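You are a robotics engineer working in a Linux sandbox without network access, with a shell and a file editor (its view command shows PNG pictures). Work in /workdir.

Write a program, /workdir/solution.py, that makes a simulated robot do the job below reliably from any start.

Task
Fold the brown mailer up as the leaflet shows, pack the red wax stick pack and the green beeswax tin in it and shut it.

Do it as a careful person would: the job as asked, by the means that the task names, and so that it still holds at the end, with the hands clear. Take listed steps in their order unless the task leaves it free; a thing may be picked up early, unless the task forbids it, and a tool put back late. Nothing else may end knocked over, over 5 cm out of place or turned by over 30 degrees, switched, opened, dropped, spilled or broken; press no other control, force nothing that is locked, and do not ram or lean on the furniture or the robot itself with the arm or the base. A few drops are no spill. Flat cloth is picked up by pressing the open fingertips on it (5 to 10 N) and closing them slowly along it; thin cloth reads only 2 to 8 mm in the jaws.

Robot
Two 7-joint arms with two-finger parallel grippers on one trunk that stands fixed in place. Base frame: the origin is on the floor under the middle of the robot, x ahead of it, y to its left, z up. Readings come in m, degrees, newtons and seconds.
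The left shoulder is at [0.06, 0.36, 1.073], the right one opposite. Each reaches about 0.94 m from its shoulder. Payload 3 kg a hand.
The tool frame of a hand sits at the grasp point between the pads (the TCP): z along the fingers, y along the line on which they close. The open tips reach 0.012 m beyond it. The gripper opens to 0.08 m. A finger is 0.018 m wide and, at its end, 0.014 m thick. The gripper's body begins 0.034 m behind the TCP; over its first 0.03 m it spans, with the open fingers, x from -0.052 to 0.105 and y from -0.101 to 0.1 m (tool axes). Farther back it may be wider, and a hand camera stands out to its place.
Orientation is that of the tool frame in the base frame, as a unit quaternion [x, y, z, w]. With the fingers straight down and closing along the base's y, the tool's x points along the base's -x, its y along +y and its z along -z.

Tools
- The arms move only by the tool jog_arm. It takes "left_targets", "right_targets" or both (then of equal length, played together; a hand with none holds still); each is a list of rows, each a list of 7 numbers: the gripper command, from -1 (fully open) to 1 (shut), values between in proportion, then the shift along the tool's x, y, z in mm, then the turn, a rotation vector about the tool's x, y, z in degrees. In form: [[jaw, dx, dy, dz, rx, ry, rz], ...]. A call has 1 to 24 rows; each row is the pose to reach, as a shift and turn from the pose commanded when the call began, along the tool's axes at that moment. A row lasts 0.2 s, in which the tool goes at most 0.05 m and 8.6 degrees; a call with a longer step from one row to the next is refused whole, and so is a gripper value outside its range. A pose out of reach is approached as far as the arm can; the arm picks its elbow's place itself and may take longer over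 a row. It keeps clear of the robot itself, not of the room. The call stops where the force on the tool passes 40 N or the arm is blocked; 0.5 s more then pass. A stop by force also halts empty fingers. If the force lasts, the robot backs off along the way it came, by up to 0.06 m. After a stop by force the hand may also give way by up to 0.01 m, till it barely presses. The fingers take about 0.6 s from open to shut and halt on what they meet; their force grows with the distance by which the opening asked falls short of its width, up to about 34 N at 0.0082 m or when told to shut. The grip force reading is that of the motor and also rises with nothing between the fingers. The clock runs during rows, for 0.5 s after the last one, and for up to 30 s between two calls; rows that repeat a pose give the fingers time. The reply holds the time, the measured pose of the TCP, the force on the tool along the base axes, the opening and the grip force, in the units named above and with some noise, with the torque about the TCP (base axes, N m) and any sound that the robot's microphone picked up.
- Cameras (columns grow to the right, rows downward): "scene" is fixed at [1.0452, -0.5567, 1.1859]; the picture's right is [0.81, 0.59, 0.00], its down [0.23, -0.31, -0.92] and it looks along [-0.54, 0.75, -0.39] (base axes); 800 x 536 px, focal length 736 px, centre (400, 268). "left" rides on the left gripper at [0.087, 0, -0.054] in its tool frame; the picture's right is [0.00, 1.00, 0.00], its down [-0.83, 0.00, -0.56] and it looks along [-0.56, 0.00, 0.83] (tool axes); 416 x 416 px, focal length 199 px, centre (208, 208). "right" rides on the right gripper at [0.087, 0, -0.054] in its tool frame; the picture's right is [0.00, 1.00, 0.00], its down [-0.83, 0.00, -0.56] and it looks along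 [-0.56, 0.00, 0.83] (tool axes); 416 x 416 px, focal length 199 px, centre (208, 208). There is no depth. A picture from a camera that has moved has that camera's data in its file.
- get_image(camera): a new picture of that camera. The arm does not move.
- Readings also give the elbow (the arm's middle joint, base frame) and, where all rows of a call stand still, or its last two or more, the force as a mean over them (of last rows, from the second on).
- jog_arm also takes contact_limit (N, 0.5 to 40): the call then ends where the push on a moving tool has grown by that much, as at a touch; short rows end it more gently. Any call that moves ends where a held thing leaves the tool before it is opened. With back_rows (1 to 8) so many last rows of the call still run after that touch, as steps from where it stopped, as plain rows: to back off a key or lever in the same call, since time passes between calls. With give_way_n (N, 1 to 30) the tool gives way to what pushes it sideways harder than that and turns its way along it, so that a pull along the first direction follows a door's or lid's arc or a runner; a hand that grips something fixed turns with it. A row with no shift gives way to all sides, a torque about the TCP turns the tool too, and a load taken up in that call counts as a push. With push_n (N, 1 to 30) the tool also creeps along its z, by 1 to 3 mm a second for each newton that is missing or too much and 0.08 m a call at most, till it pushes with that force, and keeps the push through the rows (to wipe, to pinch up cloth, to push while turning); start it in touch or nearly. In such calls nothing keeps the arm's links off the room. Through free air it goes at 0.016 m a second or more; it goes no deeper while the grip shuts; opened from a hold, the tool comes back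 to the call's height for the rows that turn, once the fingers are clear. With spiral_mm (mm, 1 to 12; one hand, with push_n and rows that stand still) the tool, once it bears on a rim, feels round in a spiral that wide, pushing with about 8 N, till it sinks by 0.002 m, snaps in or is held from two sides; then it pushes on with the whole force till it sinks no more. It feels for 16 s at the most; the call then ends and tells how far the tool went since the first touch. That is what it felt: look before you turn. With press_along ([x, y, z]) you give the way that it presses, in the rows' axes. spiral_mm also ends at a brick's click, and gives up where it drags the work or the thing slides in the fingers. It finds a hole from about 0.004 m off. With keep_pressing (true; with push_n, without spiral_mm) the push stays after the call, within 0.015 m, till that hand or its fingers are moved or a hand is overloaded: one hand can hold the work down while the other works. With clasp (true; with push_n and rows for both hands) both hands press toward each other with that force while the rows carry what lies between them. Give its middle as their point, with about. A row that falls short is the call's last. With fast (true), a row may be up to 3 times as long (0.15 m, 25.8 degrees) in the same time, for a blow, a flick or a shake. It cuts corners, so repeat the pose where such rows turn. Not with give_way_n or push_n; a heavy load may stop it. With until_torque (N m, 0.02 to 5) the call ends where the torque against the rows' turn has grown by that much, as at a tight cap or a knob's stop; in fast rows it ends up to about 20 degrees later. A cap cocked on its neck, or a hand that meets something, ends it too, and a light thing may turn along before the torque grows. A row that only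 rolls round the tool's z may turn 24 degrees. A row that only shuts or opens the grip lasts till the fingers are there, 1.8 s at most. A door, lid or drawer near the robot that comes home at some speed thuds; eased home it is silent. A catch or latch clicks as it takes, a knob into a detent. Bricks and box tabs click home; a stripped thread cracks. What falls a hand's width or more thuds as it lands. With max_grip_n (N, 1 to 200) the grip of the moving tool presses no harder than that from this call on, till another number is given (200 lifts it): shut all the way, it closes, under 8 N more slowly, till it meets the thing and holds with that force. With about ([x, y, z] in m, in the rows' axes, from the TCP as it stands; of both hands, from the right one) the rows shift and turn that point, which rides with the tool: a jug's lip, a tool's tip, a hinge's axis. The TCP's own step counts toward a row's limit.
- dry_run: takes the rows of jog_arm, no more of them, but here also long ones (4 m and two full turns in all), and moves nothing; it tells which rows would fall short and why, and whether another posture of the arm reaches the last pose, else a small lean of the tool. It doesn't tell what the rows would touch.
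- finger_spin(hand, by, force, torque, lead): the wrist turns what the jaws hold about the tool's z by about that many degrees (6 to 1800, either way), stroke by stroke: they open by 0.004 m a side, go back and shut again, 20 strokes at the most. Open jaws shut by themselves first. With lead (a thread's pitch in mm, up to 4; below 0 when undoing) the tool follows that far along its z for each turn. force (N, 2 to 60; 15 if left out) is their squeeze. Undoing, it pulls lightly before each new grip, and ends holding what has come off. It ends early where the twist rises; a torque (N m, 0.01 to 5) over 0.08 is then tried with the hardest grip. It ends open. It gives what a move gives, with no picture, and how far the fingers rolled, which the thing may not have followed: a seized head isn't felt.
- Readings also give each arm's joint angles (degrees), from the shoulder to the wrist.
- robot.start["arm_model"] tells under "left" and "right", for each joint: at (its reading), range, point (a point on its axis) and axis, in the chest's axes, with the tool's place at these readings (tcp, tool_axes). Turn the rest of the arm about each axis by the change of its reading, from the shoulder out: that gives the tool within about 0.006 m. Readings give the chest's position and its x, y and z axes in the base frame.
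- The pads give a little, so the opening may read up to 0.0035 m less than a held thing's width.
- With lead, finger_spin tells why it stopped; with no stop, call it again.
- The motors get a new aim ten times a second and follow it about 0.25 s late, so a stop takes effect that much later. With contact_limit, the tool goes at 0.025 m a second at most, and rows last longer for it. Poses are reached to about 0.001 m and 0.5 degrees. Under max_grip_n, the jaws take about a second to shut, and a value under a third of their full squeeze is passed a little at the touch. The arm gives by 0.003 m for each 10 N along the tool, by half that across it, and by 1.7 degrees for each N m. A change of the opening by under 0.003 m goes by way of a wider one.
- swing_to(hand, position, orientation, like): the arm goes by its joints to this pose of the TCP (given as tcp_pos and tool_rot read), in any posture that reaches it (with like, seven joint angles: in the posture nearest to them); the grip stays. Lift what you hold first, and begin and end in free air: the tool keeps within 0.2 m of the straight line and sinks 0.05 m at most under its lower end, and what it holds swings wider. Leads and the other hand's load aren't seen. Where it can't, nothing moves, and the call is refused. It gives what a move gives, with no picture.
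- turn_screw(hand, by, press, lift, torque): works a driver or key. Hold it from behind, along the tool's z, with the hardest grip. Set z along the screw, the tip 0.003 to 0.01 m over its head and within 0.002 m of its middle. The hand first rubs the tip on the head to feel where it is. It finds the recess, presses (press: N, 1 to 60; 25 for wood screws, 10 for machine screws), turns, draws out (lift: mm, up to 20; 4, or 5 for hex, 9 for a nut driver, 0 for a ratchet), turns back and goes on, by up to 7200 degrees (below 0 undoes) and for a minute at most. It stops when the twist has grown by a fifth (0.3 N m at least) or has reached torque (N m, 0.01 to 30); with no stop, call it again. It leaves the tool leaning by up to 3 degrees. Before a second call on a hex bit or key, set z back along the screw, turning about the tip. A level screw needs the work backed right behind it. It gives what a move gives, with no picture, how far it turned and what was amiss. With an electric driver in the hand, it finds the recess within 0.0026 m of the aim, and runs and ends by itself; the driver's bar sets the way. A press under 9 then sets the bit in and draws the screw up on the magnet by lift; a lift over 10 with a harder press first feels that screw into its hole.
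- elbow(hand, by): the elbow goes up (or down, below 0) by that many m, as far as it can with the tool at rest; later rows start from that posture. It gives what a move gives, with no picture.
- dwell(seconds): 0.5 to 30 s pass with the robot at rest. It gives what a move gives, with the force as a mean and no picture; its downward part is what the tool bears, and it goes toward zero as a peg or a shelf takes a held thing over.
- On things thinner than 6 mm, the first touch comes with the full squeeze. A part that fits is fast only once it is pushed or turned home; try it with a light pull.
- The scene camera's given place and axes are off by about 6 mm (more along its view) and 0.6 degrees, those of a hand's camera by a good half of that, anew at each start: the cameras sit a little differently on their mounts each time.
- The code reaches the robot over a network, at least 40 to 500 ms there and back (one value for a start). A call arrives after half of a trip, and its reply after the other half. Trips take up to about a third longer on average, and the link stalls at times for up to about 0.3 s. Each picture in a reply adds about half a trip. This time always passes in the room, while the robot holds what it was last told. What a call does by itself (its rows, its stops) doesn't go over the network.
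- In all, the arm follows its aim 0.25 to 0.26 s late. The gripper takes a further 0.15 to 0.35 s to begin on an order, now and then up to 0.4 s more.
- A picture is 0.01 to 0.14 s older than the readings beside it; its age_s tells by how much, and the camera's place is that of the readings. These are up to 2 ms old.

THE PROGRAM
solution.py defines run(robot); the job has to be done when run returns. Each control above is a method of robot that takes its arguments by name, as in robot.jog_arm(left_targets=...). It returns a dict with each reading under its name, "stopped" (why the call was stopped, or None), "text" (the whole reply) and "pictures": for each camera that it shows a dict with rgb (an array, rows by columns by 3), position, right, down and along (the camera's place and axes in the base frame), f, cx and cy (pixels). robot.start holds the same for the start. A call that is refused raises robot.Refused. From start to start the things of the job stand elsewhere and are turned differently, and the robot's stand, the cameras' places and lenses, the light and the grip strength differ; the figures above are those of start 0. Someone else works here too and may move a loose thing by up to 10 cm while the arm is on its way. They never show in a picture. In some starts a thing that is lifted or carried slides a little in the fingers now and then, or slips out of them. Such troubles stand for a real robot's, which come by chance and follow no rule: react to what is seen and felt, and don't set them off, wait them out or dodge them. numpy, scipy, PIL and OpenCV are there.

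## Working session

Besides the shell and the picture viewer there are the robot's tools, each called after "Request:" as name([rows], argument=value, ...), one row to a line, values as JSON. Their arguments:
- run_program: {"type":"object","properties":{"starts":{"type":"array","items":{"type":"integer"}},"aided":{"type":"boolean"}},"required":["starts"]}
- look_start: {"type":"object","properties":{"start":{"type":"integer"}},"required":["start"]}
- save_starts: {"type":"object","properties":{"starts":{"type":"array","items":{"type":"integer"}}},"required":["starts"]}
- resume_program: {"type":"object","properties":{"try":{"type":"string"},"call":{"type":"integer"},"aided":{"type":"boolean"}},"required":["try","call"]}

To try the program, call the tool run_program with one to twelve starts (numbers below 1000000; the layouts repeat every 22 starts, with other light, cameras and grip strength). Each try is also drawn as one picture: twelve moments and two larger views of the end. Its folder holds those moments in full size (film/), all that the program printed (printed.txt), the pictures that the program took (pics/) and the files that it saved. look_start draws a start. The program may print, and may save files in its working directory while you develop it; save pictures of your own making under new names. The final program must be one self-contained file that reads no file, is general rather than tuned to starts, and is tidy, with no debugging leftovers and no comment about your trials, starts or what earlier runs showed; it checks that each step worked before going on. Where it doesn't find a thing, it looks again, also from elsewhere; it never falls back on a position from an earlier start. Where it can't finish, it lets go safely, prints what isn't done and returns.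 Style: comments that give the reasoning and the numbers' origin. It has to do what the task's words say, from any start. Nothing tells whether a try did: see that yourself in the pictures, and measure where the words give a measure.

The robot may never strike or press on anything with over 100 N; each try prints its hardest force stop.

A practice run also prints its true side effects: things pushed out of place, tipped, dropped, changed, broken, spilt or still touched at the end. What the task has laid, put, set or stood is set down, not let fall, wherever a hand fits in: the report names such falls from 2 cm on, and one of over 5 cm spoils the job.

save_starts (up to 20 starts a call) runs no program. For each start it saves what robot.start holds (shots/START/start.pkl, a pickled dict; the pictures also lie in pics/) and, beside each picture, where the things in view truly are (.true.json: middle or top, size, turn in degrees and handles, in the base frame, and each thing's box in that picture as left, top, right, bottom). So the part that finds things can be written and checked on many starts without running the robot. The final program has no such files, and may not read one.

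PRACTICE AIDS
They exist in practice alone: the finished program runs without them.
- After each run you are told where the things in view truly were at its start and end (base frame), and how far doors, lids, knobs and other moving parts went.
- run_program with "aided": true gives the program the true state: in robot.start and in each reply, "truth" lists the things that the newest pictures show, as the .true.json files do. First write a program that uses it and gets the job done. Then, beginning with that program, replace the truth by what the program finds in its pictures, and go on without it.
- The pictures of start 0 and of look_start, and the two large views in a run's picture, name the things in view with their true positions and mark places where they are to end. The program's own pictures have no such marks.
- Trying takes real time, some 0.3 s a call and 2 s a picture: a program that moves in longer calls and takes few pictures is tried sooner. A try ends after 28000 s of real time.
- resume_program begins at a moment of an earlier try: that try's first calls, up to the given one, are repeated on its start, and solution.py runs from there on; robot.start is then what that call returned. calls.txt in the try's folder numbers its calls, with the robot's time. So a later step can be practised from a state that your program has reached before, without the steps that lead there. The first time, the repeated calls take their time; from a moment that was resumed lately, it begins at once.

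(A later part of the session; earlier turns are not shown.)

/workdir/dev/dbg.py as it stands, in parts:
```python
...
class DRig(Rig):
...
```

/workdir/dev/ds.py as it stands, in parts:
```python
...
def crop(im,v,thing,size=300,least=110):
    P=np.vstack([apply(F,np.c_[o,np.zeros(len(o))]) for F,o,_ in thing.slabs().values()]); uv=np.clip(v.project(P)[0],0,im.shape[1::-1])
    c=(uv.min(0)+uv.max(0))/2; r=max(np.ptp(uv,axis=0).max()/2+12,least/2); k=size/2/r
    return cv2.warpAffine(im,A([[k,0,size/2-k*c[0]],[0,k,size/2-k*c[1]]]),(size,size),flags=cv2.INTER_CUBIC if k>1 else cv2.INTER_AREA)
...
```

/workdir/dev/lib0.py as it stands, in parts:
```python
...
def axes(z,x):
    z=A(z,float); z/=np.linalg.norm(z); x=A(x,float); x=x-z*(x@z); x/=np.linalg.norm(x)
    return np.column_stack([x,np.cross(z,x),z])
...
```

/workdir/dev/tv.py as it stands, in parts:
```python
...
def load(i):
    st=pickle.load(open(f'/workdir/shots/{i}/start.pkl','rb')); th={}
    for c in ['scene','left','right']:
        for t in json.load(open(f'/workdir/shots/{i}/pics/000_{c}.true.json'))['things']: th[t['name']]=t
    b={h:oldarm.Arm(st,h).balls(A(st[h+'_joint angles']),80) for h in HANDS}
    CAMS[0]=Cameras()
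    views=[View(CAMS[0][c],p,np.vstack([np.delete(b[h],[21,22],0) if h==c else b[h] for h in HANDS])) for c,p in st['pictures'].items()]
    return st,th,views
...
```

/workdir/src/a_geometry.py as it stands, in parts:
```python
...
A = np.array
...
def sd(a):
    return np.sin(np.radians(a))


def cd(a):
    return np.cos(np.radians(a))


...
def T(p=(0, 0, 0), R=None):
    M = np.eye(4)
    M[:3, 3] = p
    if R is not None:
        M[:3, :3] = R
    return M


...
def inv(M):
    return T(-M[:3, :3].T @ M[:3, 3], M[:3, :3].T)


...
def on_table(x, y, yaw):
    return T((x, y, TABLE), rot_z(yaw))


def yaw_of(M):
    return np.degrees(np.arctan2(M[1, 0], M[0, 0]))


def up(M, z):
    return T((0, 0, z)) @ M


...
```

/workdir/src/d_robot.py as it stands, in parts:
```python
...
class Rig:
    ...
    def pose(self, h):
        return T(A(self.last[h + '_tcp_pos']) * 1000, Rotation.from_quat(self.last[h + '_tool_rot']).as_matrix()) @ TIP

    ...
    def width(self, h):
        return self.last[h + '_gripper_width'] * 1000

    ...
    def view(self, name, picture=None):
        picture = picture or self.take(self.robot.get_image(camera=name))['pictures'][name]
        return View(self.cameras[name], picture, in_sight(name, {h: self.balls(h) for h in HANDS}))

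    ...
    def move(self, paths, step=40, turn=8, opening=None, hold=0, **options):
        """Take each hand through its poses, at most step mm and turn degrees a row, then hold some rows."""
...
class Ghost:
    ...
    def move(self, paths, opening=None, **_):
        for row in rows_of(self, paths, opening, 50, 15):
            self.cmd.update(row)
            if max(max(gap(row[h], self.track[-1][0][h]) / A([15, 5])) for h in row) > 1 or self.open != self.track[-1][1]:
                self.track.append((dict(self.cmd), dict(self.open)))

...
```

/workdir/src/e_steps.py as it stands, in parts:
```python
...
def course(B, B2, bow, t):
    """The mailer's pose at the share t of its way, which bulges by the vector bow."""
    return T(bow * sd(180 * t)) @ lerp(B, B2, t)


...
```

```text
truly, at the start (base frame, m): brown mailer middle [0.543, -0.065, 0.741], turned -58.0 degrees; red wax stick pack middle [0.535, 0.209, 0.748], turned -169.0 degrees; brown mailer inside top [0.547, -0.063, 0.743], turned -58.0 degrees; green beeswax tin middle [0.387, 0.039, 0.749], turned 51.0 degrees; brown mailer right outer wall middle [0.605, -0.166, 0.741], turned to -0.0 degrees (shut 90.0, open 0.0); brown mailer right front ear middle [0.531, -0.198, 0.741], turned to -0.0 degrees (shut 90.0, open 0.0); brown mailer right wall top middle [0.623, -0.195, 0.741], turned to -0.0 degrees (shut 90.0, open 0.0); brown mailer right inner wall middle [0.64, -0.223, 0.741], turned to -0.0 degrees (shut 90.0, open 0.0); brown mailer front wall middle [0.474, -0.107, 0.741], turned to 0.0 degrees (shut 90.0, open 0.0); brown mailer right back ear middle [0.668, -0.114, 0.741], turned to 0.0 degrees (shut 90.0, open 0.0); brown mailer back wall middle [0.613, -0.022, 0.741], turned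 to -0.0 degrees (shut 90.0, open 0.0); mailer leaflet middle [0.863, 0.161, 0.887], turned -45.0 degrees; brown mailer left lid wing middle [0.63, 0.105, 0.741], turned to 0.0 degrees (shut 90.0, open 0.0); brown mailer right lid wing middle [0.734, -0.064, 0.741], turned to 0.0 degrees (shut 90.0, open 0.0); brown mailer left back ear middle [0.556, 0.069, 0.741], turned to 0.0 degrees (shut 90.0, open 0.0); brown mailer left front ear middle [0.418, -0.015, 0.741], turned to -0.0 degrees (shut 90.0, open 0.0)
truly, at the end (base frame, m): brown mailer middle [0.544, -0.142, 0.798], turned -86.0 degrees; red wax stick pack middle [0.56, 0.236, 0.748], turned 162.0 degrees; brown mailer inside top [0.547, -0.142, 0.794], turned -86.0 degrees; green beeswax tin middle [0.595, 0.303, 0.749], turned 51.0 degrees; brown mailer right front ear middle [0.558, -0.249, 0.869], turned to 0.0 degrees (shut 90.0, open 0.0); brown mailer front wall middle [0.551, -0.142, 0.87], turned to 55.7 degrees (shut 90.0, open 0.0); brown mailer right outer wall middle [0.553, -0.261, 0.797], turned to -0.0 degrees (shut 90.0, open 0.0); brown mailer right wall top middle [0.555, -0.295, 0.797], turned to -0.4 degrees (shut 90.0, open 0.0); brown mailer left front ear middle [0.543, -0.035, 0.87], turned to 0.0 degrees (shut 90.0, open 0.0); brown mailer right inner wall middle [0.558, -0.328, 0.797], turned to 0.4 degrees (shut 90.0, open 0.0); brown mailer right lid wing middle [0.675, -0.232, 0.748], turned to 0.3 degrees (shut 90.0, open 0.0); mailer leaflet middle [0.863, 0.161, 0.887], turned -45.0 degrees; brown mailer right back ear middle [0.594, -0.246, 0.745], turned to -7.4 degrees (shut 90.0, open 0.0); brown mailer left inner wall middle [0.531, 0.043, 0.798], turned to -0.0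 degrees (shut 90.0, open 0.0); brown mailer lid middle [0.668, -0.133, 0.748], turned to -0.2 degrees (shut 90.0, open 0.0); brown mailer back wall middle [0.588, -0.139, 0.748], turned to 75.2 degrees (shut 90.0, open 0.0)
truly, parts that move: brown mailer right outer wall turns from 90 (shut) to 0 (open) degrees: -0 at the start, -0 to 0.2 on the way, -0 at the end; brown mailer right front ear turns from 90 (shut) to 0 (open) degrees: -0 at the start, -0 to -0 on the way, 0 at the end; brown mailer right wall top turns from 90 (shut) to 0 (open) degrees: -0 at the start, -0.5 to -0 on the way, -0.4 at the end; brown mailer right inner wall turns from 90 (shut) to 0 (open) degrees: -0 at the start, -0 to 0.6 on the way, 0.4 at the end; brown mailer front wall turns from 90 (shut) to 0 (open) degrees: 0 at the start, 0 to 131.8 on the way, 55.7 at the end; brown mailer right back ear turns from 90 (shut) to 0 (open) degrees: 0 at the start, -37.1 to 0.2 on the way, -7.4 at the end; brown mailer back wall turns from 90 (shut) to 0 (open) degrees: -0 at the start, -0.1 to 150.6 on the way, 75.2 at the end; brown mailer left lid wing turns from 90 (shut) to 0 (open) degrees: 0 at the start, 0 to 0.5 on the way, 0.5 at the end
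Stopped: the mailer is nowhere to be seen. Not done: folding the front wall, folding the right back ear, folding the right front ear, folding the left back ear, folding the left front ear, folding the front and back wall, folding the left side wall, folding the right side wall, folding the right wing, folding the left wing, folding the lid, packing the wax stick pack, packing the beeswax tin

start 3035: the program ran to its end; ended at 983 s after 591 calls; force stops 0; side effects: none; picture: runs/097_start3035/film.png
truly, at the start (base frame, m): brown mailer middle [0.349, -0.148, 0.741], turned -90.0 degrees; red wax stick pack middle [0.558, 0.105, 0.748], turned 6.0 degrees; brown mailer inside top [0.353, -0.148, 0.743], turned -90.0 degrees; green beeswax tin middle [0.359, 0.142, 0.749], turned 43.0 degrees; brown mailer right lid wing middle [0.511, -0.247, 0.741], turned to 0.0 degrees (shut 90.0, open 0.0); brown mailer right back ear middle [0.43, -0.256, 0.741], turned to 0.0 degrees (shut 90.0, open 0.0); brown mailer lid middle [0.511, -0.148, 0.741], turned to -0.0 degrees (shut 90.0, open 0.0); mailer leaflet middle [0.772, -0.167, 0.887], turned -88.0 degrees; thin shelf board middle [0.595, -0.501, 0.789], turned 0.0 degrees; brown mailer tuck flap middle [0.588, -0.148, 0.741], turned to -0.0 degrees (shut 90.0, open 0.0); brown mailer back wall middle [0.431, -0.148, 0.741], turned to -0.0 degrees (shut 90.0, open 0.0); brown mailer right wall top middle [0.349, -0.301, 0.741], turned to -0.0 degrees (shut 90.0, open 0.0); brown mailer right outer wall middle [0.349, -0.267, 0.741], turned to -0.0 degrees (shut 90.0, open 0.0); brown mailer right inner wall middle [0.349, -0.334, 0.741], turned to -0.0 degrees (shut 90.0, open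 0.0); thin shelf board middle [0.595, -0.543, 0.789], turned 0.0 degrees; brown mailer left lid wing middle [0.511, -0.049, 0.741], turned to 0.0 degrees (shut 90.0, open 0.0)
truly, at the end (base frame, m): thin shelf board middle [0.595, -0.501, 0.789], turned 0.0 degrees; brown mailer left wall top middle [0.569, 0.116, 0.803], turned to 88.1 degrees (shut 90.0, open 0.0); thin shelf board middle [0.595, -0.543, 0.789], turned 0.0 degrees; brown mailer left outer wall middle [0.57, 0.119, 0.772], turned to 89.5 degrees (shut 90.0, open 0.0); brown mailer left inner wall middle [0.569, 0.112, 0.773], turned to 91.2 degrees (shut 90.0, open 0.0); brown mailer left lid wing middle [0.569, 0.104, 0.778], turned to 100.4 degrees (shut 90.0, open 0.0); thin shelf board middle [0.595, -0.585, 0.789], turned 0.0 degrees; brown mailer right wall top middle [0.554, -0.054, 0.803], turned to 87.0 degrees (shut 90.0, open 0.0); brown mailer right outer wall middle [0.553, -0.057, 0.772], turned to 89.5 degrees (shut 90.0, open 0.0); brown mailer front wall middle [0.51, 0.036, 0.772], turned to 89.2 degrees (shut 90.0, open 0.0); scalloped partition middle [0.595, -0.627, 0.789], turned 90.0 degrees; brown mailer right inner wall middle [0.554, -0.05, 0.773], turned to 92.3 degrees (shut 90.0, open 0.0); brown mailer lid middle [0.562, 0.031, 0.8], turned to 91.4 degrees (shut 90.0, open 0.0); mailer leaflet middle [0.772, -0.167, 0.887], turned -88.0 degrees; scalloped partition middle [0.595, -0.669, 0.789], turned -90.0 degrees
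truly, parts that move: brown mailer right lid wing turns from 90 (shut) to 0 (open) degrees: 0 at the start, 0 to 172 on the way, 98.9 at the end; brown mailer right back ear turns from 90 (shut) to 0 (open) degrees: 0 at the start, -35.4 to 158.6 on the way, 89.4 at the end; brown mailer lid turns from 90 (shut) to 0 (open) degrees: -0 at the start, -2.8 to 91.4 on the way, 91.4 at the end; brown mailer tuck flap turns from 90 (shut) to 0 (open) degrees: -0 at the start, -0 to 115.6 on the way, 88.2 at the end; brown mailer back wall turns from 90 (shut) to 0 (open) degrees: -0 at the start, -0 to 150.2 on the way, 91.2 at the end; brown mailer right wall top turns from 90 (shut) to 0 (open) degrees: -0 at the start, -0.9 to 90.9 on the way, 87 at the end; brown mailer right outer wall turns from 90 (shut) to 0 (open) degrees: -0 at the start, -0.3 to 90.5 on the way, 89.5 at the end; brown mailer right inner wall turns from 90 (shut) to 0 (open) degrees: -0 at the start, -0 to 137.6 on the way, 92.3 at the end

start 3016: the program ran to its end; ended at 938 s after 576 calls; force stops 0; side effects: none; picture: runs/097_start3016/film.png
truly, at the start (base frame, m): brown mailer middle [0.564, -0.042, 0.741], turned -26.0 degrees; red wax stick pack middle [0.509, 0.257, 0.748], turned 48.0 degrees; brown mailer inside top [0.565, -0.038, 0.743], turned -26.0 degrees; green beeswax tin middle [0.392, 0.158, 0.749], turned 3.0 degrees; mailer leaflet middle [0.753, 0.262, 0.887], turned -43.0 degrees; brown mailer tuck flap middle [0.668, 0.173, 0.741], turned to -0.0 degrees (shut 90.0, open 0.0); brown mailer left lid wing middle [0.546, 0.148, 0.741], turned to 0.0 degrees (shut 90.0, open 0.0); brown mailer right front ear middle [0.625, -0.161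, 0.741], turned to -0.0 degrees (shut 90.0, open 0.0); brown mailer lid middle [0.635, 0.104, 0.741], turned to -0.0 degrees (shut 90.0, open 0.0); brown mailer right wall top middle [0.701, -0.109, 0.741], turned to -0.0 degrees (shut 90.0, open 0.0); brown mailer right outer wall middle [0.671, -0.094, 0.741], turned to -0.0 degrees (shut 90.0, open 0.0); brown mailer right inner wall middle [0.731, -0.123, 0.741], turned to -0.0 degrees (shut 90.0, open 0.0); brown mailer left back ear middle [0.502, 0.078, 0.741], turned to 0.0 degrees (shut 90.0, open 0.0); brown mailer front wall middle [0.528, -0.115, 0.741], turned to 0.0 degrees (shut 90.0, open 0.0); brown mailer right back ear middle [0.696, -0.016, 0.741], turned to 0.0 degrees (shut 90.0, open 0.0); brown mailer back wall middle [0.6, 0.032, 0.741], turned to -0.0 degrees (shut 90.0, open 0.0)
truly, at the end (base frame, m): brown mailer middle [0.562, -0.09, 0.741], turned -75.0 degrees; brown mailer right wall top middle [0.584, -0.172, 0.802], turned to 93.7 degrees (shut 90.0, open 0.0); brown mailer right outer wall middle [0.585, -0.175, 0.772], turned to 89.6 degrees (shut 90.0, open 0.0); brown mailer right lid wing middle [0.582, -0.16, 0.778], turned to 100.0 degrees (shut 90.0, open 0.0); brown mailer right inner wall middle [0.583, -0.168, 0.772], turned to 85.6 degrees (shut 90.0, open 0.0); brown mailer front wall middle [0.512, -0.103, 0.772], turned to 89.3 degrees (shut 90.0, open 0.0); brown mailer tuck flap middle [0.515, -0.102, 0.771], turned to 88.1 degrees (shut 90.0, open 0.0); brown mailer lid middle [0.563, -0.089, 0.8], turned to 91.5 degrees (shut 90.0, open 0.0); mailer leaflet middle [0.753, 0.262, 0.887], turned -43.0 degrees; brown mailer back wall middle [0.611, -0.076, 0.772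], turned to 91.1 degrees (shut 90.0, open 0.0); brown mailer left wall top middle [0.54, -0.007, 0.803], turned to 90.0 degrees (shut 90.0, open 0.0); brown mailer left front ear middle [0.512, -0.015, 0.771], turned to 89.4 degrees (shut 90.0, open 0.0); brown mailer left lid wing middle [0.545, -0.019, 0.778], turned to 100.0 degrees (shut 90.0, open 0.0); brown mailer left inner wall middle [0.541, -0.011, 0.773], turned to 89.3 degrees (shut 90.0, open 0.0); brown mailer left outer wall middle [0.539, -0.004, 0.772], turned to 89.5 degrees (shut 90.0, open 0.0)
truly, parts that move: brown mailer tuck flap turns from 90 (shut) to 0 (open) degrees: -0 at the start, -0 to 115.1 on the way, 88.1 at the end; brown mailer left lid wing turns from 90 (shut) to 0 (open) degrees: 0 at the start, 0 to 171.3 on the way, 100 at the end; brown mailer right front ear turns from 90 (shut) to 0 (open) degrees: -0 at the start, -31.8 to 162.7 on the way, 89.5 at the end; brown mailer lid turns from 90 (shut) to 0 (open) degrees: -0 at the start, -3.1 to 91.5 on the way, 91.5 at the end; brown mailer right wall top turns from 90 (shut) to 0 (open) degrees: -0 at the start, -1 to 94.8 on the way, 93.7 at the end; brown mailer right outer wall turns from 90 (shut) to 0 (open) degrees: -0 at the start, -0.8 to 90.5 on the way, 89.6 at the end; brown mailer right inner wall turns from 90 (shut) to 0 (open) degrees: -0 at the start, -0 to 138.5 on the way, 85.6 at the end; brown mailer left back ear turns from 90 (shut) to 0 (open) degrees: 0 at the start, -39.7 to 156.7 on the way, 89.4 at the end
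Trouble: the mailer is out of reach
```

View /workdir/runs/097_start3033/film.png

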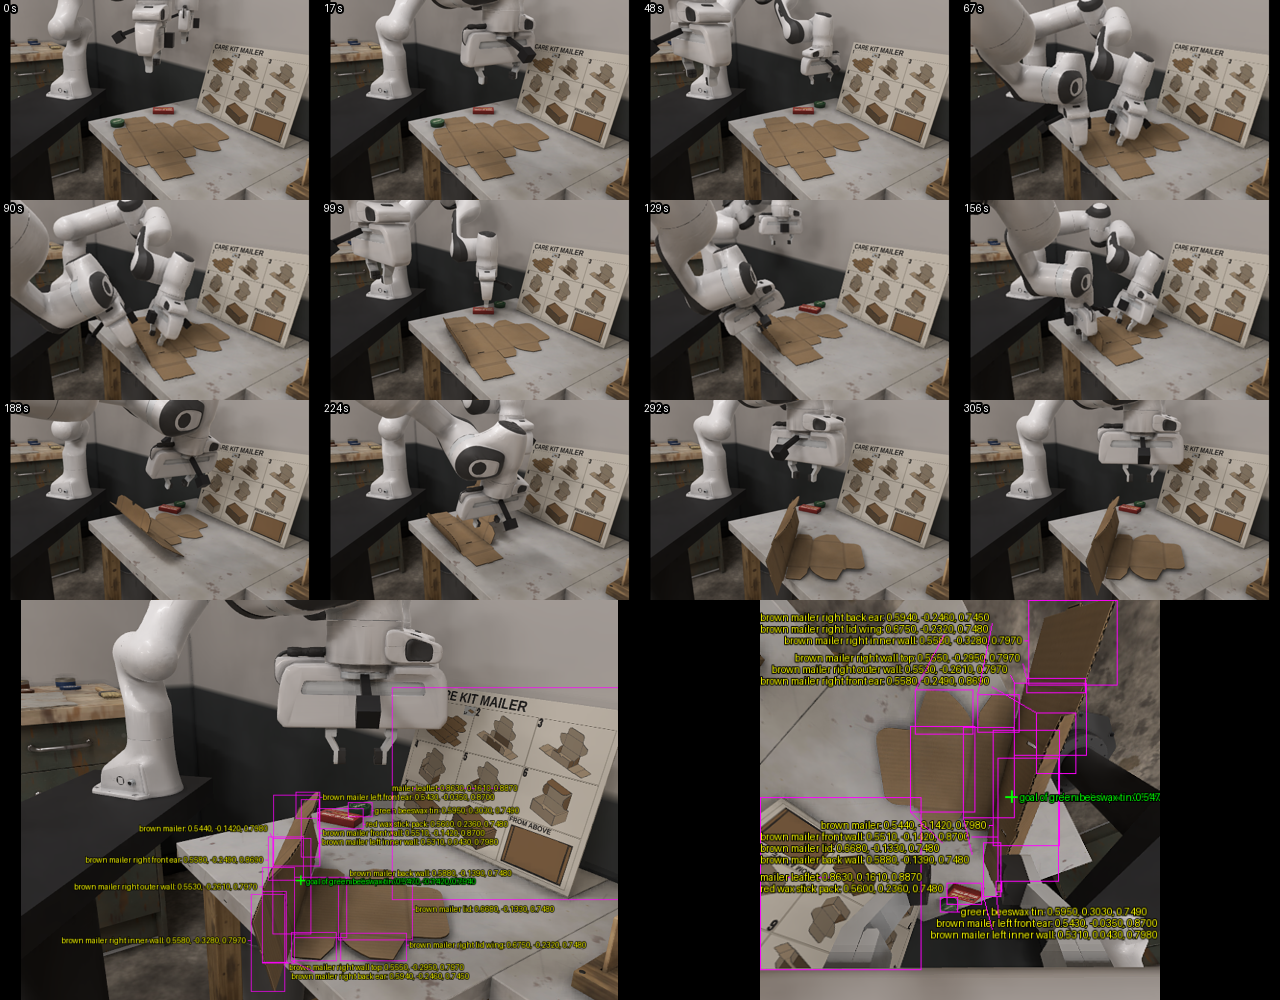

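```bash
cd /workdir; sed -n 135,200p runs/097_start3033/calls.txt | tr '\n' ';'; ls runs/097_start3033/pics | grep png | tail -28 | tr '\n' ' '; ls runs/097_start3033/film; grep -h -B1 -A4 "dragged" runs/096_start20{29,41,44}/log.txt | cut -c1-200
```

```text
135 207.8 s jog_arm;136 211.4 s dwell;137 214.7 s jog_arm;138 216.5 s jog_arm;139 216.6 s get_image;140 216.7 s get_image;141 216.8 s get_image;142 222.6 s swing_to;143 224.1 s swing_to;144 224.1 s get_image;145 224.3 s get_image;146 224.4 s get_image;147 226.3 s jog_arm;148 228.9 s jog_arm;149 231.4 s jog_arm;150 233.0 s jog_arm;151 235.8 s jog_arm;152 238.8 s jog_arm;153 240.4 s jog_arm;154 241.9 s jog_arm;155 243.5 s jog_arm;156 244.9 s jog_arm;157 246.2 s jog_arm;158 247.4 s jog_arm;159 248.6 s jog_arm;160 254.2 s dwell;161 257.6 s jog_arm;162 260.5 s jog_arm;163 262.3 s jog_arm;164 262.4 s get_image;165 262.5 s get_image;166 262.6 s get_image;167 266.2 s swing_to;168 268.1 s swing_to;169 269.1 s jog_arm;170 271.2 s swing_to;171 272.7 s jog_arm;172 272.8 s get_image;173 272.9 s get_image;174 273.0 s get_image;175 275.3 s jog_arm;176 278.2 s jog_arm;177 281.8 s jog_arm;178 283.1 s jog_arm;179 284.7 s jog_arm;180 284.8 s get_image;181 284.9 s get_image;182 285.1 s get_image;183 288.7 s swing_to;184 290.7 s swing_to;185 291.7 s jog_arm;186 291.8 s get_image;187 291.9 s get_image;188 292.0 s get_image;189 295.9 s swing_to;190 298.4 s swing_to;191 298.5 s get_image;192 298.7 s get_image;193 298.8 s get_image;194 302.9 s swing_to;195 304.5 s swing_to;196 304.6 s get_image;197 304.8 s get_image;198 304.9 s get_image;142_right.png 146_scene.png 147_left.png 148_right.png 162_scene.png 163_left.png 164_right.png 167_scene.png 168_left.png 169_right.png 189_scene.png 190_left.png 191_right.png 197_scene.png 198_left.png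 199_right.png 205_scene.png 206_left.png 207_right.png 211_scene.png 212_left.png 213_right.png 216_scene.png 217_left.png 218_right.png 221_scene.png 222_left.png 223_right.png 00_0s.png
01_17s.png
02_48s.png
03_67s.png
04_90s.png
05_99s.png
06_129s.png
07_156s.png
08_188s.png
09_224s.png
10_292s.png
11_305s.png
  <13> see brown q0.97,460 err(-0.3,-0.6,0.2)
[92] 156s dragged r(-115,-91,39|-1,-0,2)  box(-137,-24,-2)
  <14> see brown q0.93,451 err(-0.4,-0.2,-0.1)
[97] CHECKPOINT 1
[97] == start_back m27 ['right'] [486. -15. -50.] real 258
  routes [('left', 48, 0, 0), ('right', 75, 0, 0)]
--
  <21> see brown q0.83,341 err(0.2,-0.6,-0.1)
[178] 330s dragged r(103,-59,39|1,1,-0) B=87 box(82,8,-5)
  <22> see brown q0.94,317 err(0.7,-0.1,0.1)
[183] CHECKPOINT 4
[183] == crease_front m22 ['right', 1] [544. -75. -55.] real 515
  routes [('left', 46, 0, 0), ('right', 67, 0, 0)]
--
  <35> see brown q0.95,498 err(-0.2,-0.6,-0.0)
[304] 566s dragged r(-18,-1.7,41|1,-0,0)  box(-9,61,-30)
  <36> see brown q0.94,494 err(0.4,-1.0,0.2)
[309] == fold_ear m22 ['left', -1, -1] [589. -31. -85.] real 877
  routes [('left', 86, 0, 0), ('right', 40, 0, 70)]
  <37> see brown q0.96,419 err(0.2,-0.8,0.2)
--
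  <45> see brown q0.93,336 err(-1.3,-0.6,0.2)
[453] 837s dragged l(-41,-59,38|-0,-0,0)  box(43,-36,5)
  <46> see brown q0.95,355 err(-1.4,-0.2,0.1)
  <47> see red q1.00,104 err(-0.8,-0.5,-0.5)
[461] == fetch m22 ['left', 0, 16] [ 685.  145. -112.] real 1275
  routes [('left', 41, 210, 70)]
--
  <18> see brown q0.87,440 err(-0.2,-0.5,0.5)
[156] 284s dragged r(-4.3,-110,39|0,-1,1)  box(-25,-44,-4)
  <19> see brown q0.80,375 err(0.2,0.2,-0.0)
[161] CHECKPOINT 1
[161] == start_back m24 ['right'] [485. -29. -50.] real 385
  routes [('left', 50, 0, 0), ('right', 77, 0, 0)]
--
  <26> see brown q0.81,342 err(0.1,0.6,0.2)
[241] 445s dragged r(82,-19,40|0,0,0) B=87 box(80,49,-20) t1
  <27> see brown q0.92,357 err(0.3,0.1,-0.1)
[246] CHECKPOINT 4
[246] == crease_front m32 ['right', 1] [575. -60. -70.] real 656
  routes [('left', 46, 0, 0), ('right', 60, 0, 0)]
--
  <11> see red q0.93,74 err(2.1,-7.2,0.3) BIG
[89] 154s dragged r(56,-148,40|2,0,0)  box(30,-82,-2) t1
  <12> see brown q0.98,501 err(-0.4,0.3,0.2)
  <12> see red q0.95,125 err(2.1,-5.1,1.3) BIG
  <12> see green q1.00,36 moved err(-14.0,-5.7,-0.0) BIG
[94] CHECKPOINT 1
--
  <19> see red q1.00,75 err(1.1,-3.9,-5.3) BIG
[171] 308s dragged r(-21,7.1,40|2,-1,6) B=87 box(-67,60,20)
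  <20> see brown q0.85,366 err(-0.7,0.7,-0.1)
  <20> see red q0.86,43 err(1.7,-6.2,-4.9) BIG
  <20> see green q1.00,33 moved err(-14.4,-6.4,-0.0) BIG
[176] CHECKPOINT 4
--
  <31> see red q1.00,48 err(3.1,-3.6,-0.4) BIG
[274] 481s dragged r(100,-34,42|0,-1,-1) B=79 box(58,13,20) t1
  <32> see brown q0.90,444 err(0.3,-0.1,-0.1)
  <32> see green q0.94,34 moved err(-13.9,-4.9,-0.0) BIG
[279] == fold_ear m42 ['left', -1, 1] [605. -90. -90.] real 764
  routes [('left', 50, 0, 0), ('right', 40, 0, 140)]
--
  <43> see brown q0.93,410 err(-0.3,0.8,-0.4)
[451] 789s dragged l(-143,6.4,38|-0,-1,1) lwt=91 liw=90 box(-59,-9,-20)
  <44> see brown q0.89,402 err(-0.9,1.0,0.2)
  <45> see red q0.92,85 err(0.0,1.9,0.3)
[459] == fetch m17 ['right', 180, 43] [ 536. -371.  108.] real 1182
  routes [('left', 56, 70, 0), ('right', 53, 0, 0)]
```

```bash
cd /workdir/runs/097_start3033/pics; python3 -c "
from PIL import Image
ns=['162_scene','167_scene','189_scene','197_scene','205_scene','199_right']
W=Image.new('RGB',(1500,900))
for i,n in enumerate(ns):
    im=Image.open(n+'.png').convert('RGB')
    im=im.crop((170,130,620,535)).resize((500,450)) if 'scene' in n else im.resize((450,450))
    W.paste(im,(i%3*500,i//3*450))
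W.save('/tmp/v.png')"; cd /workdir; for d in runs/09[56]_*; do grep -E "== (raise_back|crease_back|drag_by_front|crease_front)|after .*(F=|B=)|dragged" $d/log.txt | sed -n '/raise_back/,/crease_front/p' | sed -E 's/\[[0-9]+\] ([0-9]+s )?//; s/ real.*//; s/ m[0-9]+ .*//; s/after l\([^)]*\) r\([^)]*\)/A/' | tr '\n' ' ' | cut -c1-230; echo; done
```

```text
== raise_back A B=69 lid=1 box(0,-1,-0) == crease_back A B=89 lbe=-18 rbe=-18 box(-1,-1,-0) == drag_by_front dragged r(77,-11,39|0,-0,0) F=68 B=88 box(70,59,-15) == crease_front 

== raise_back A B=69 lid=1 box(-0,-0,0) == crease_back A B=89 lbe=-16 rbe=-16 box(1,-0,0) == drag_by_front dragged r(49,38,42|0,0,3) F=73 B=83 box(-12,66,46) == crease_front 

== raise_back A B=68 lid=1 box(1,-1,0) == crease_back A B=90 lbe=-18 rbe=-18 box(-1,-1,0) == drag_by_front dragged r(10,-5.4,39|-0,0,-0) F=68 B=86 box(16,64,-25) == crease_front 

== raise_back A B=69 lid=1 box(1,-1,0) == crease_back A B=89 lbe=-17 rbe=-17 box(1,-0,0) == drag_by_front dragged r(88,-42,39|0,0,-0) F=69 B=88 box(81,28,-15) == crease_front 

== raise_back A B=68 lid=1 box(-2,-1,0) == crease_back A B=90 lbe=-18 rbe=-18 box(-1,-0,-0) == drag_by_front dragged r(67,-8.4,40|-1,-1,2) B=87 box(66,62,-20) == crease_front 

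== raise_back A B=69 lid=1 box(-0,-1,0) == crease_back A B=88 lbe=-14 rbe=-14 box(-0,-1,0) == drag_by_front dragged r(69,-15,40|1,-3,6) B=86 box(69,53,-20) == crease_front 

== raise_back A B=69 lid=1 box(-1,-1,-0) == crease_back A B=90 lbe=-20 rbe=-20 box(-0,-1,-0) == drag_by_front dragged r(103,-38,40|0,-1,-0) B=88 box(102,31,-20) == crease_front 

== raise_back A B=68 lid=1 box(-0,-2,-0) == crease_back A B=87 lbe=-12 rbe=-12 box(1,0,-0) == drag_by_front dragged r(69,72,40|-0,-0,0) F=72 B=82 box(9,105,40) == crease_front 

== raise_back A B=68 lid=1 box(1,-1,0) == crease_back A B=88 lbe=-13 rbe=-13 box(0,-1,0) == drag_by_front dragged r(28,-55,40|0,-1,-0) B=85 box(-35,-27,45) == crease_front 

== raise_back A B=68 lid=1 box(0,-1,-0) == crease_back A B=91 lbe=-21 rbe=-21 box(-0,-1,0) == drag_by_front dragged r(94,-32,40|-0,-0,0) B=89 box(95,36,-20) == crease_front 

== raise_back A B=68 lid=1 box(-0,-2,-0) == crease_back A B=88 lbe=-15 rbe=-15 box(0,1,0) == drag_by_front dragged r(-23,9.3,41|0,-0,2) B=86 box(-67,63,20) == crease_front 

== raise_back A B=68 lid=1 box(0,-2,-0) == crease_back A B=89 lbe=-16 rbe=-16 box(0,-1,0) == drag_by_front dragged r(-27,-45,39|-0,-0,-1) B=83 box(-4,19,-39) t1 == crease_front 

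== raise_back A B=68 lid=1 box(0,-2,-0) == crease_back A B=90 lbe=-19 rbe=-19 box(0,2,0) == drag_by_front dragged r(-22,7.0,41|2,-1,6) B=88 box(-65,61,20) == crease_front 

== raise_back A B=68 lid=1 box(1,-1,0) == crease_back A B=89 lbe=-16 rbe=-16 box(-0,-1,0) == drag_by_front dragged r(63,-41,39|-1,1,1) B=87 box(61,28,-20) == crease_front 

== raise_back A B=69 lid=1 box(-1,-1,0) == crease_back A B=88 lbe=-14 rbe=-14 box(-1,0,-0) == drag_by_front dragged r(11,-2.6,40|-0,-0,-1) B=84 box(15,67,-25) == crease_front 

== raise_back A B=69 lid=1 box(1,-1,0) == crease_back A B=89 lbe=-16 rbe=-16 box(-1,1,0) == drag_by_front dragged r(103,-59,39|1,1,-0) B=87 box(82,8,-5) == crease_front 

== raise_back A B=68 lid=1 box(-0,-1,-0) == crease_back A B=88 lbe=-13 rbe=-13 box(-0,-0,0) == drag_by_front dragged r(46,-45,39|0,-1,-1) B=85 box(39,24,-15) t1 == crease_front 

== raise_back A B=68 lid=1 box(-1,-2,0) == crease_back A B=89 lbe=-16 rbe=-16 box(0,-2,0) == drag_by_front dragged r(63,-31,39|-0,0,0) B=87 box(51,36,-10) == crease_front 

== raise_back A B=69 lid=1 box(0,-2,0) == crease_back A B=89 lbe=-16 rbe=-16 box(-0,-1,0) == drag_by_front dragged r(-43,-29,41|-0,-2,3) B=83 box(-14,34,-46) == crease_front 

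== raise_back A B=68 lid=1 box(-1,-2,0) == crease_back A B=90 lbe=-19 rbe=-19 box(-2,-1,0) == drag_by_front dragged r(-52,10,39|0,-0,2) B=84 box(-11,67,-59) == crease_front 

== raise_back A B=68 lid=1 box(1,-2,1) == crease_back A B=90 lbe=-18 rbe=-18 box(1,-1,-0) == drag_by_front dragged r(29,-29,40|0,1,2) F=75 B=81 box(-29,2,40) == crease_front 

== raise_back A B=69 lid=1 box(-1,-2,0) == crease_back A B=90 lbe=-18 rbe=-18 box(-1,-0,-0) == drag_by_front dragged r(82,-19,40|0,0,0) B=87 box(80,49,-20) t1 == crease_front 

== raise_back A B=69 lid=1 box(-0,-1,-0) == crease_back A B=88 lbe=-14 rbe=-14 box(-0,-0,-0) == drag_by_front dragged r(61,-0.7,40|0,-0,-0) F=70 B=86 box(59,69,-20) == crease_front 

== raise_back A B=68 lid=1 box(1,-0,-0) == crease_back A B=89 lbe=-16 rbe=-16 box(1,-1,-0) == drag_by_front dragged r(-21,7.1,40|2,-1,6) B=87 box(-67,60,20) == crease_front 
```

View /tmp/v.png

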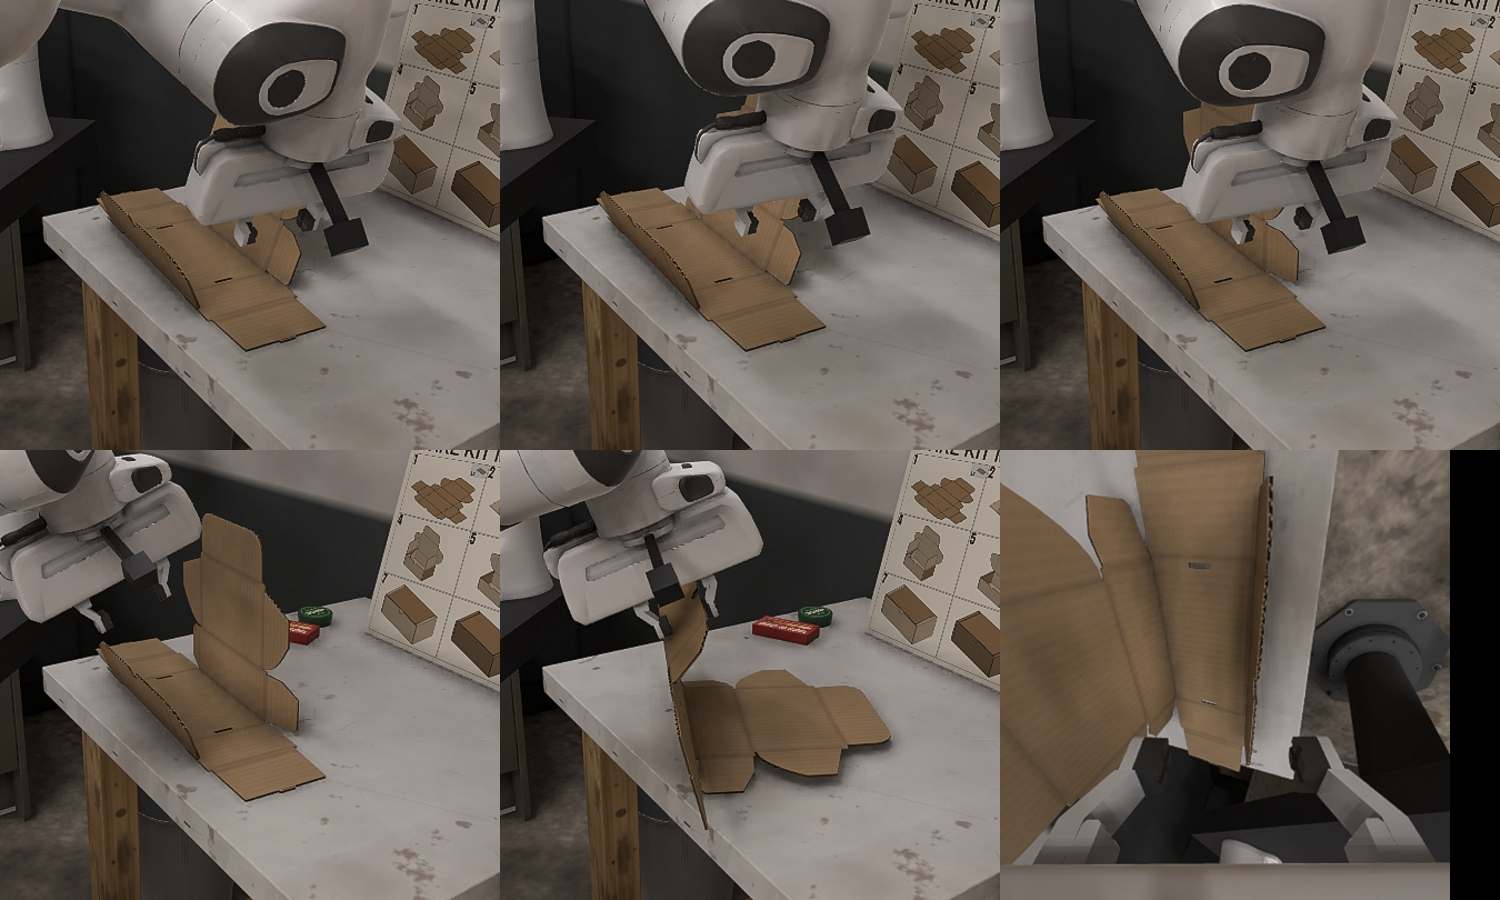

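```bash
cd /workdir; for n in 199_right 207_right; do cat runs/097_start3033/pics/$n.json | tr -d ' \n' | cut -c1-500; echo; done; cat dev/P dev/O dev/probe.py; cat dev/main.py
```

```text
{"position":[0.4783,-0.1686,0.9369],"right":[-0.7135,-0.5997,-0.3625],"down":[-0.6886,0.5041,0.5212],"along":[-0.1298,0.6216,-0.7726],"f":198.8,"cx":208.0,"cy":208.0,"age_s":0.045}

{"position":[0.5143,-0.2,0.9366],"right":[-0.875,-0.3206,-0.3629],"down":[-0.4759,0.7071,0.523],"along":[0.0889,0.6303,-0.7712],"f":198.8,"cx":208.0,"cy":208.0,"age_s":0.015}

#!/bin/bash
{ cat <<E
import sys, os
os.environ['OMP_NUM_THREADS']=os.environ['OPENBLAS_NUM_THREADS']='1'
sys.path.insert(0,'/workdir/dev')
from probe import *
def run(robot):
E
sed 's/^/    /'; } > /workdir/solution.py
#!/bin/bash
cd /workdir; date; d=$(ls -d runs/* | tail -1); echo $d; cat $d/log.txt; tail -5 $d/printed.txt
import main
from main import *
def setup(robot, x, z, lean, m=-1):
    g=DRig(robot); P='left' if m<0 else 'right'
    def tipl(B,x,z,lean=0,o=44): return outward(B, m, x + (o / 2 + 14) * cd(lean), -22, z - (o / 2 + 14) * sd(lean), lean)
    M=g.pose(P)@inv(tipl(np.eye(4),x,z,lean)); B=on_table(M[0,3],M[1,3],yaw_of(M))
    B[:2,3]+=(g.pose(P)-tipl(B,x,z,lean))[:2,3]
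    g.B=B; g.cmd[P]=tipl(B,x,z,lean); g.open={P:44,other(P):64}
    log('B',B[:3,3],yaw_of(B),gap(g.cmd[P],g.pose(P)))
    return g,B,P,(lambda *a,**k: tipl(B,*a,**k))
def show(g,tag):
    g.shown={}; t=true_state(g.things,'brown')
    F={h:(g.B[:3,:3].T@g.force(h)).round(0) for h in HANDS}
    D=inv(g.B)@on_table(t['x'],t['y'],t['yaw'])
    log(tag,'L',*[f"{t.get((k,-1),0):.0f}" for k in('outer','top','inner')],'R',*[f"{t.get((k,1),0):.0f}" for k in('outer','top','inner')],'t',t['tilt'],f"box {D[0,3]:.1f},{D[1,3]:.1f},{yaw_of(D):.1f}",F['left'],F['right'],f"w{g.width('left'):.0f}")
def geo(g,P,m,tag=''):
    """wall top and the inner wall's end in the hand's frame: u from the inner pad outward, v above the tips"""
    t=true_state(g.things,'brown'); B=on_table(t['x'],t['y'],t['yaw'])
    o,tp,i=[t.get((k,m),0) for k in('outer','top','inner')]
    lift=t.get(('outer',-m),0) if t.get(('outer',-m),0)<20 else t['tilt']
    pts=[A([88.3,1.5])]
    for l,a in ((61.1,o),(6.7,o+tp),(58,o+tp+i)): pts.append(pts[-1]+l*A([cd(a),sd(a)]))
    R=A([[cd(lift),-sd(lift)],[sd(lift),cd(lift)]]); pts=[R@(p+(88.3,0))-(88.3,0) for p in pts]
    H=inv(B)@g.pose(P); c=A([m*H[0,3],H[2,3]]); z=-A([m*H[0,2],H[2,2]]); y=A([z[1],-z[0]])
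    uv=lambda p:f"({(p-c)@y+g.width(P)/2:.0f},{(p-c)@z:.0f})"
    e=c-y*(g.width(P)/2+14)
    log(tag,f"edge({e[0]:.0f},{e[1]:.0f}) w{g.width(P):.0f} | {o:.0f} {tp:.0f} {i:.0f} lift {lift:.1f} | top{uv(pts[2])} end{uv(pts[3])}",(B[:3,:3].T@g.force(P)).round(0))
def trace(g,P,m,poses,**k):
    for M in poses:
        g.move({P:M},**k); geo(g,P,m)
import sys,os,pickle,builtins,time,traceback; sys.path.insert(0,'/workdir/src')
import g_track,h_job
from h_job import *
np.set_printoptions(precision=1,suppress=True,linewidth=200)
_log=open('log.txt','w',buffering=1)
def log(*a): builtins.print(*a,file=_log)
NAMES={'front':'front wall','back':'back wall','lid':'lid','tuck':'tuck flap'}
for m,n in((-1,'left'),(1,'right')):
    NAMES.update({('ear',m,-1):n+' front ear',('ear',m,1):n+' back ear',('wing',m):n+' lid wing',('outer',m):n+' outer wall',('top',m):n+' wall top',('inner',m):n+' inner wall'})
SHORT={k:{'front':'F','back':'B','lid':'lid','tuck':'T'}.get(k) or ''.join(w[0] for w in n.split()) for k,n in NAMES.items()}
TN={'brown':'brown mailer','red':'red wax stick pack','green':'green beeswax tin'}
def true_state(things,colour):
    t=things.get(TN[colour])
    if not t: return {}
    M=on_table(*A(t['centre'][:2])*1000,t['yaw'])
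    if colour!='brown': return dict(x=M[0,3],y=M[1,3],yaw=t['yaw'],z=t['centre'][2]*1000-TABLE-t['size'][2]*500,tilt=t['tilt'])
    M=M@T((0,-51.5*(1-cd(t['tilt']))-1.5*sd(t['tilt']),0))
    s=dict(x=M[0,3],y=M[1,3],yaw=t['yaw'],tilt=t['tilt'])
    s.update({k:things['brown mailer '+n]['now'] for k,n in NAMES.items() if 'brown mailer '+n in things})
    if 'back' in s: s['back']-=s['tilt']
    return s
class DRig(Rig):
    def __init__(s,robot):
        s.n=0; s.things={}; s.B=np.eye(4); s.recs=[]; s.pics={}; s.t0=time.time(); s.strict=False; s.first=0; s.stop_at=99
        model=robot.start if 'arm_model' in robot.start else pickle.load(open('/workdir/dev/model.pkl','rb'))
        for k in ('arm_model','chest position','chest axes'): robot.start.setdefault(k,model[k])
        s.know(robot.start); super().__init__(robot); s.open={h:s.width(h) for h in HANDS}
    def note(s,*a): log(*a)
    def know(s,rep):
        for t in rep.get('truth') or []: s.things[t['name']]=dict(t,t=rep.get('t'))
    def take(s,rep):
        s.n+=1; s.know(rep)
        for c in rep.get('pictures') or {}: s.pics[c]=s.n
        heard=[l for l in rep['text'].split('\n') if 'heard' in l]
        if heard: log(f'  [{s.n}]',*heard)
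        if rep.get('stopped'): log(f'  [{s.n}] STOP',rep['stopped'].replace('the force on the tool passed its limit','limit').replace('(the readings are from after the stop); the commanded pose is now the measured one','')[:110])
        return super().take(rep)
    def begin(s,step,M,margin,way):
        s.B=M; s.step=step.__name__; log(f'[{s.n}] == {step.__name__} m{margin:.0f}',[a for a in way if isinstance(a,(str,int,tuple))],A([*M[:2,3],yaw_of(M)]).round(),f'real {time.time()-s.t0:.0f}')
    def st(s,tag='',*_):
        o=[f"{h[0]}({','.join(f'{v:.1f}' if abs(v)<9.9 else f'{v:.0f}' for v in (inv(s.B)@s.pose(h))[:3,3])}|{','.join(f'{v:.0f}' for v in s.B[:3,:3].T@s.force(h)+0.0)})" for h in HANDS if max(gap(s.pose(h),REST[h]))>9]
        t=true_state(s.things,'brown'); a=''
        if t:
            fresh=lambda k: s.things.get('brown mailer '+NAMES[k],{}).get('t')==s.last['t']
            D=inv(s.B)@on_table(t['x'],t['y'],t['yaw']); a=' '.join(f"{SHORT[k]}={t[k]:.0f}" for k in NAMES if k in t and abs(t[k]-s.__dict__.setdefault('shown',{}).get(k,0))>1.4 and not s.shown.__setitem__(k,t[k]))
            a+=f" box({D[0,3]:.0f},{D[1,3]:.0f},{yaw_of(D):.0f})"+(f" t{t['tilt']}" if t['tilt'] else '')
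        log(f"[{s.n}] {s.last['t']:.0f}s {tag}",*o,a)
    def record(s,tag,**more):
        s.recs.append(dict(tag=tag,n=s.n,step=getattr(s,'step',''),pics=dict(s.pics),balls={h:s.balls(h) for h in HANDS},hands={h:s.pose(h) for h in HANDS},things=pickle.loads(pickle.dumps(s.things)),t=s.last['t'],belief={t.colour:dict(t.state) for t in(s.box,*s.goods)},latched=s.box.latched,errors={k:c.error.copy() for k,c in s.cameras.items()},table=s.table,fixed=s.fixed,held=s.held and s.held.colour,grasp=s.grasp,tracks=[],**more))
        pickle.dump(s.recs,open('recs.pkl','wb'))
    def tracked(s,t,found,expect,sure):
        s.recs[-1]['tracks'].append((t.colour,found,expect,sure,dict(t.state),s.quality)); tr=copy.copy(t); tr.state=true_state(s.things,t.colour); e=''; big=False
        if tr.state:
            D=inv(tr.pose)@t.pose; big=np.hypot(*D[:2,3])>4 and found
            e=f"err({D[0,3]:.1f},{D[1,3]:.1f},{wrap(yaw_of(D),180)*(t.colour!='green'):.1f})"
            if t is s.box: e+=''.join(f" {SHORT.get(k,k)}{t[k]:.0f}/{tr[k]:.0f}" for k in [*NAMES,'tilt'] if abs(t[k]-tr[k])>(4 if k in('front','back','tilt') else 12) or k in expect)
        else: e=f"at({t['x']:.0f},{t['y']:.0f},{t['yaw']:.0f})"+''.join(f" {SHORT.get(k,k)}{t[k]:.0f}" for k in expect)
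        if big or not sure: log(f"  <{len(s.recs)-1}> see {t.colour} {'' if found else 'LOST '}q{s.quality[0]:.2f},{s.quality[1]}{' moved'*s.quality[2]} {e}{' BIG'*int(big)}")
    def ends_before(s,fold):
        n=14+1-sum(len(st.folds) for st in s.stages)
        s.checkpoint(n); return n>=s.stop_at
    faults=[]
    def fault(s,p):
        if p in s.faults: s.faults.remove(p); raise Amiss('injected')
    def failed(s,e): log('GAVE UP',repr(e)[:300] if isinstance(e,(Stop,Amiss)) else traceback.format_exc())
    def checkpoint(s,n):
        log(f'[{s.n}] CHECKPOINT {n}')
        pickle.dump(dict(n=n,table=s.table,fixed=s.fixed,leaflet=s.leaflet,states=[t.state for t in(s.box,*s.goods)],cams=s.cameras,stages=s.stages,to_pack=[t.colour for t in s.to_pack],cmd=s.cmd,open=s.open,latched=s.box.latched),open(f'cp{n}.pkl','wb'))
    def restore(s,path):
        c=pickle.load(open(path,'rb')); s.table,s.fixed,s.leaflet,s.cameras=c['table'],c['fixed'],c['leaflet'],c['cams']; s.open=c['open']; s.box.latched=c['latched']
        for t,x in zip((s.box,*s.goods),c['states']): t.state=x
        s.stages=c['stages']; s.to_pack=[t for t in s.goods if t.colour in c['to_pack']]
        return c['n']
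    def not_done(s,fold):
        log('NOT DONE',fold.name)
        if s.strict: raise Stop('not done')
def start_no():
    try: return int(os.getcwd().split('start')[-1].split('/')[0])
    except Exception: return -1
def main(robot,resume=None,last=99,strict=False,faults=[]):
    g=DRig(robot); g.faults=list(faults.get(start_no(),[]) if isinstance(faults,dict) else faults); log('cwd',os.getcwd(),g.faults); g.strict=strict; g.stop_at=last; h_job.Rig=lambda r:g; survey=h_job.survey
    def begin(g):
        if resume: g.first=g.restore(resume); balance(g,glance(g)); h_job.observe(g,g.box)
        else: g.pics=dict.fromkeys(g.cameras,0); g.record('start'); survey(g)
    def slid_(g,views):
        d=slid(g,views); t=true_state(g.things,g.held.colour); log(f'   slid {d:.1f}',A(g.quality),t and apply(inv(in_hand(g).pose),(t['x'],t['y'],TABLE+t['z']))); return d
    h_job.survey=begin; h_job.slid=slid_; h_job.run(robot); glance(g); g.st('END')
    log(f'real {time.time()-g.t0:.0f} cpu {time.process_time():.0f}')
```

```bash
cd /workdir/dev; ./P <<'E'
import json
g=DRig(robot); h='right'; a=68.7
grasp, clear = (T((25, -51.5 - r * cd(a), 1.5 + r * sd(a)), axes((0, cd(a), -sd(a)), (1, 0, 0))) for r in (40, 80))
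def base(H):
    M=up(H,-60)@inv(clear); log('M',M[:3,3],M[:3,2]); return on_table(M[0,3],M[1,3],yaw_of(M))
def cam(n):
    j=json.load(open(f'/workdir/runs/097_start3033/pics/{n}_right.json')); return T(A(j['position'])*1000,A([j['right'],j['down'],j['along']]).T)
B=base(g.pose(h)); B2=base(cam(207)@inv(cam(199))@g.pose(h)); g.B=B
log(B[:2,3],yaw_of(B),B2[:2,3],yaw_of(B2),g.width(h))
def st(t):
    g.view('scene'); g.shown={}; g.st(f'{t} w{g.width(h):.1f}')
st('start')
g.move({h: [B @ clear, B @ grasp]}, opening=36, step=25); st('at')
g.move({h: g.cmd[h]}, opening=0, max_grip_n=20); st('shut')
g.move({h: [up(course(B, B2, A([0,0,0]), t) @ grasp, 1) for t in np.linspace(0, 1, 7)] + [B2 @ grasp]}, step=8, turn=3, hold=1); g.B=B2; st('dragged')
g.move({h: g.cmd[h]}, opening=36, max_grip_n=200); st('open')
g.move({h: [B2 @ clear, up(B2 @ clear, 60)]}, step=25); st('clear')
E
```

```text
(no output)
```

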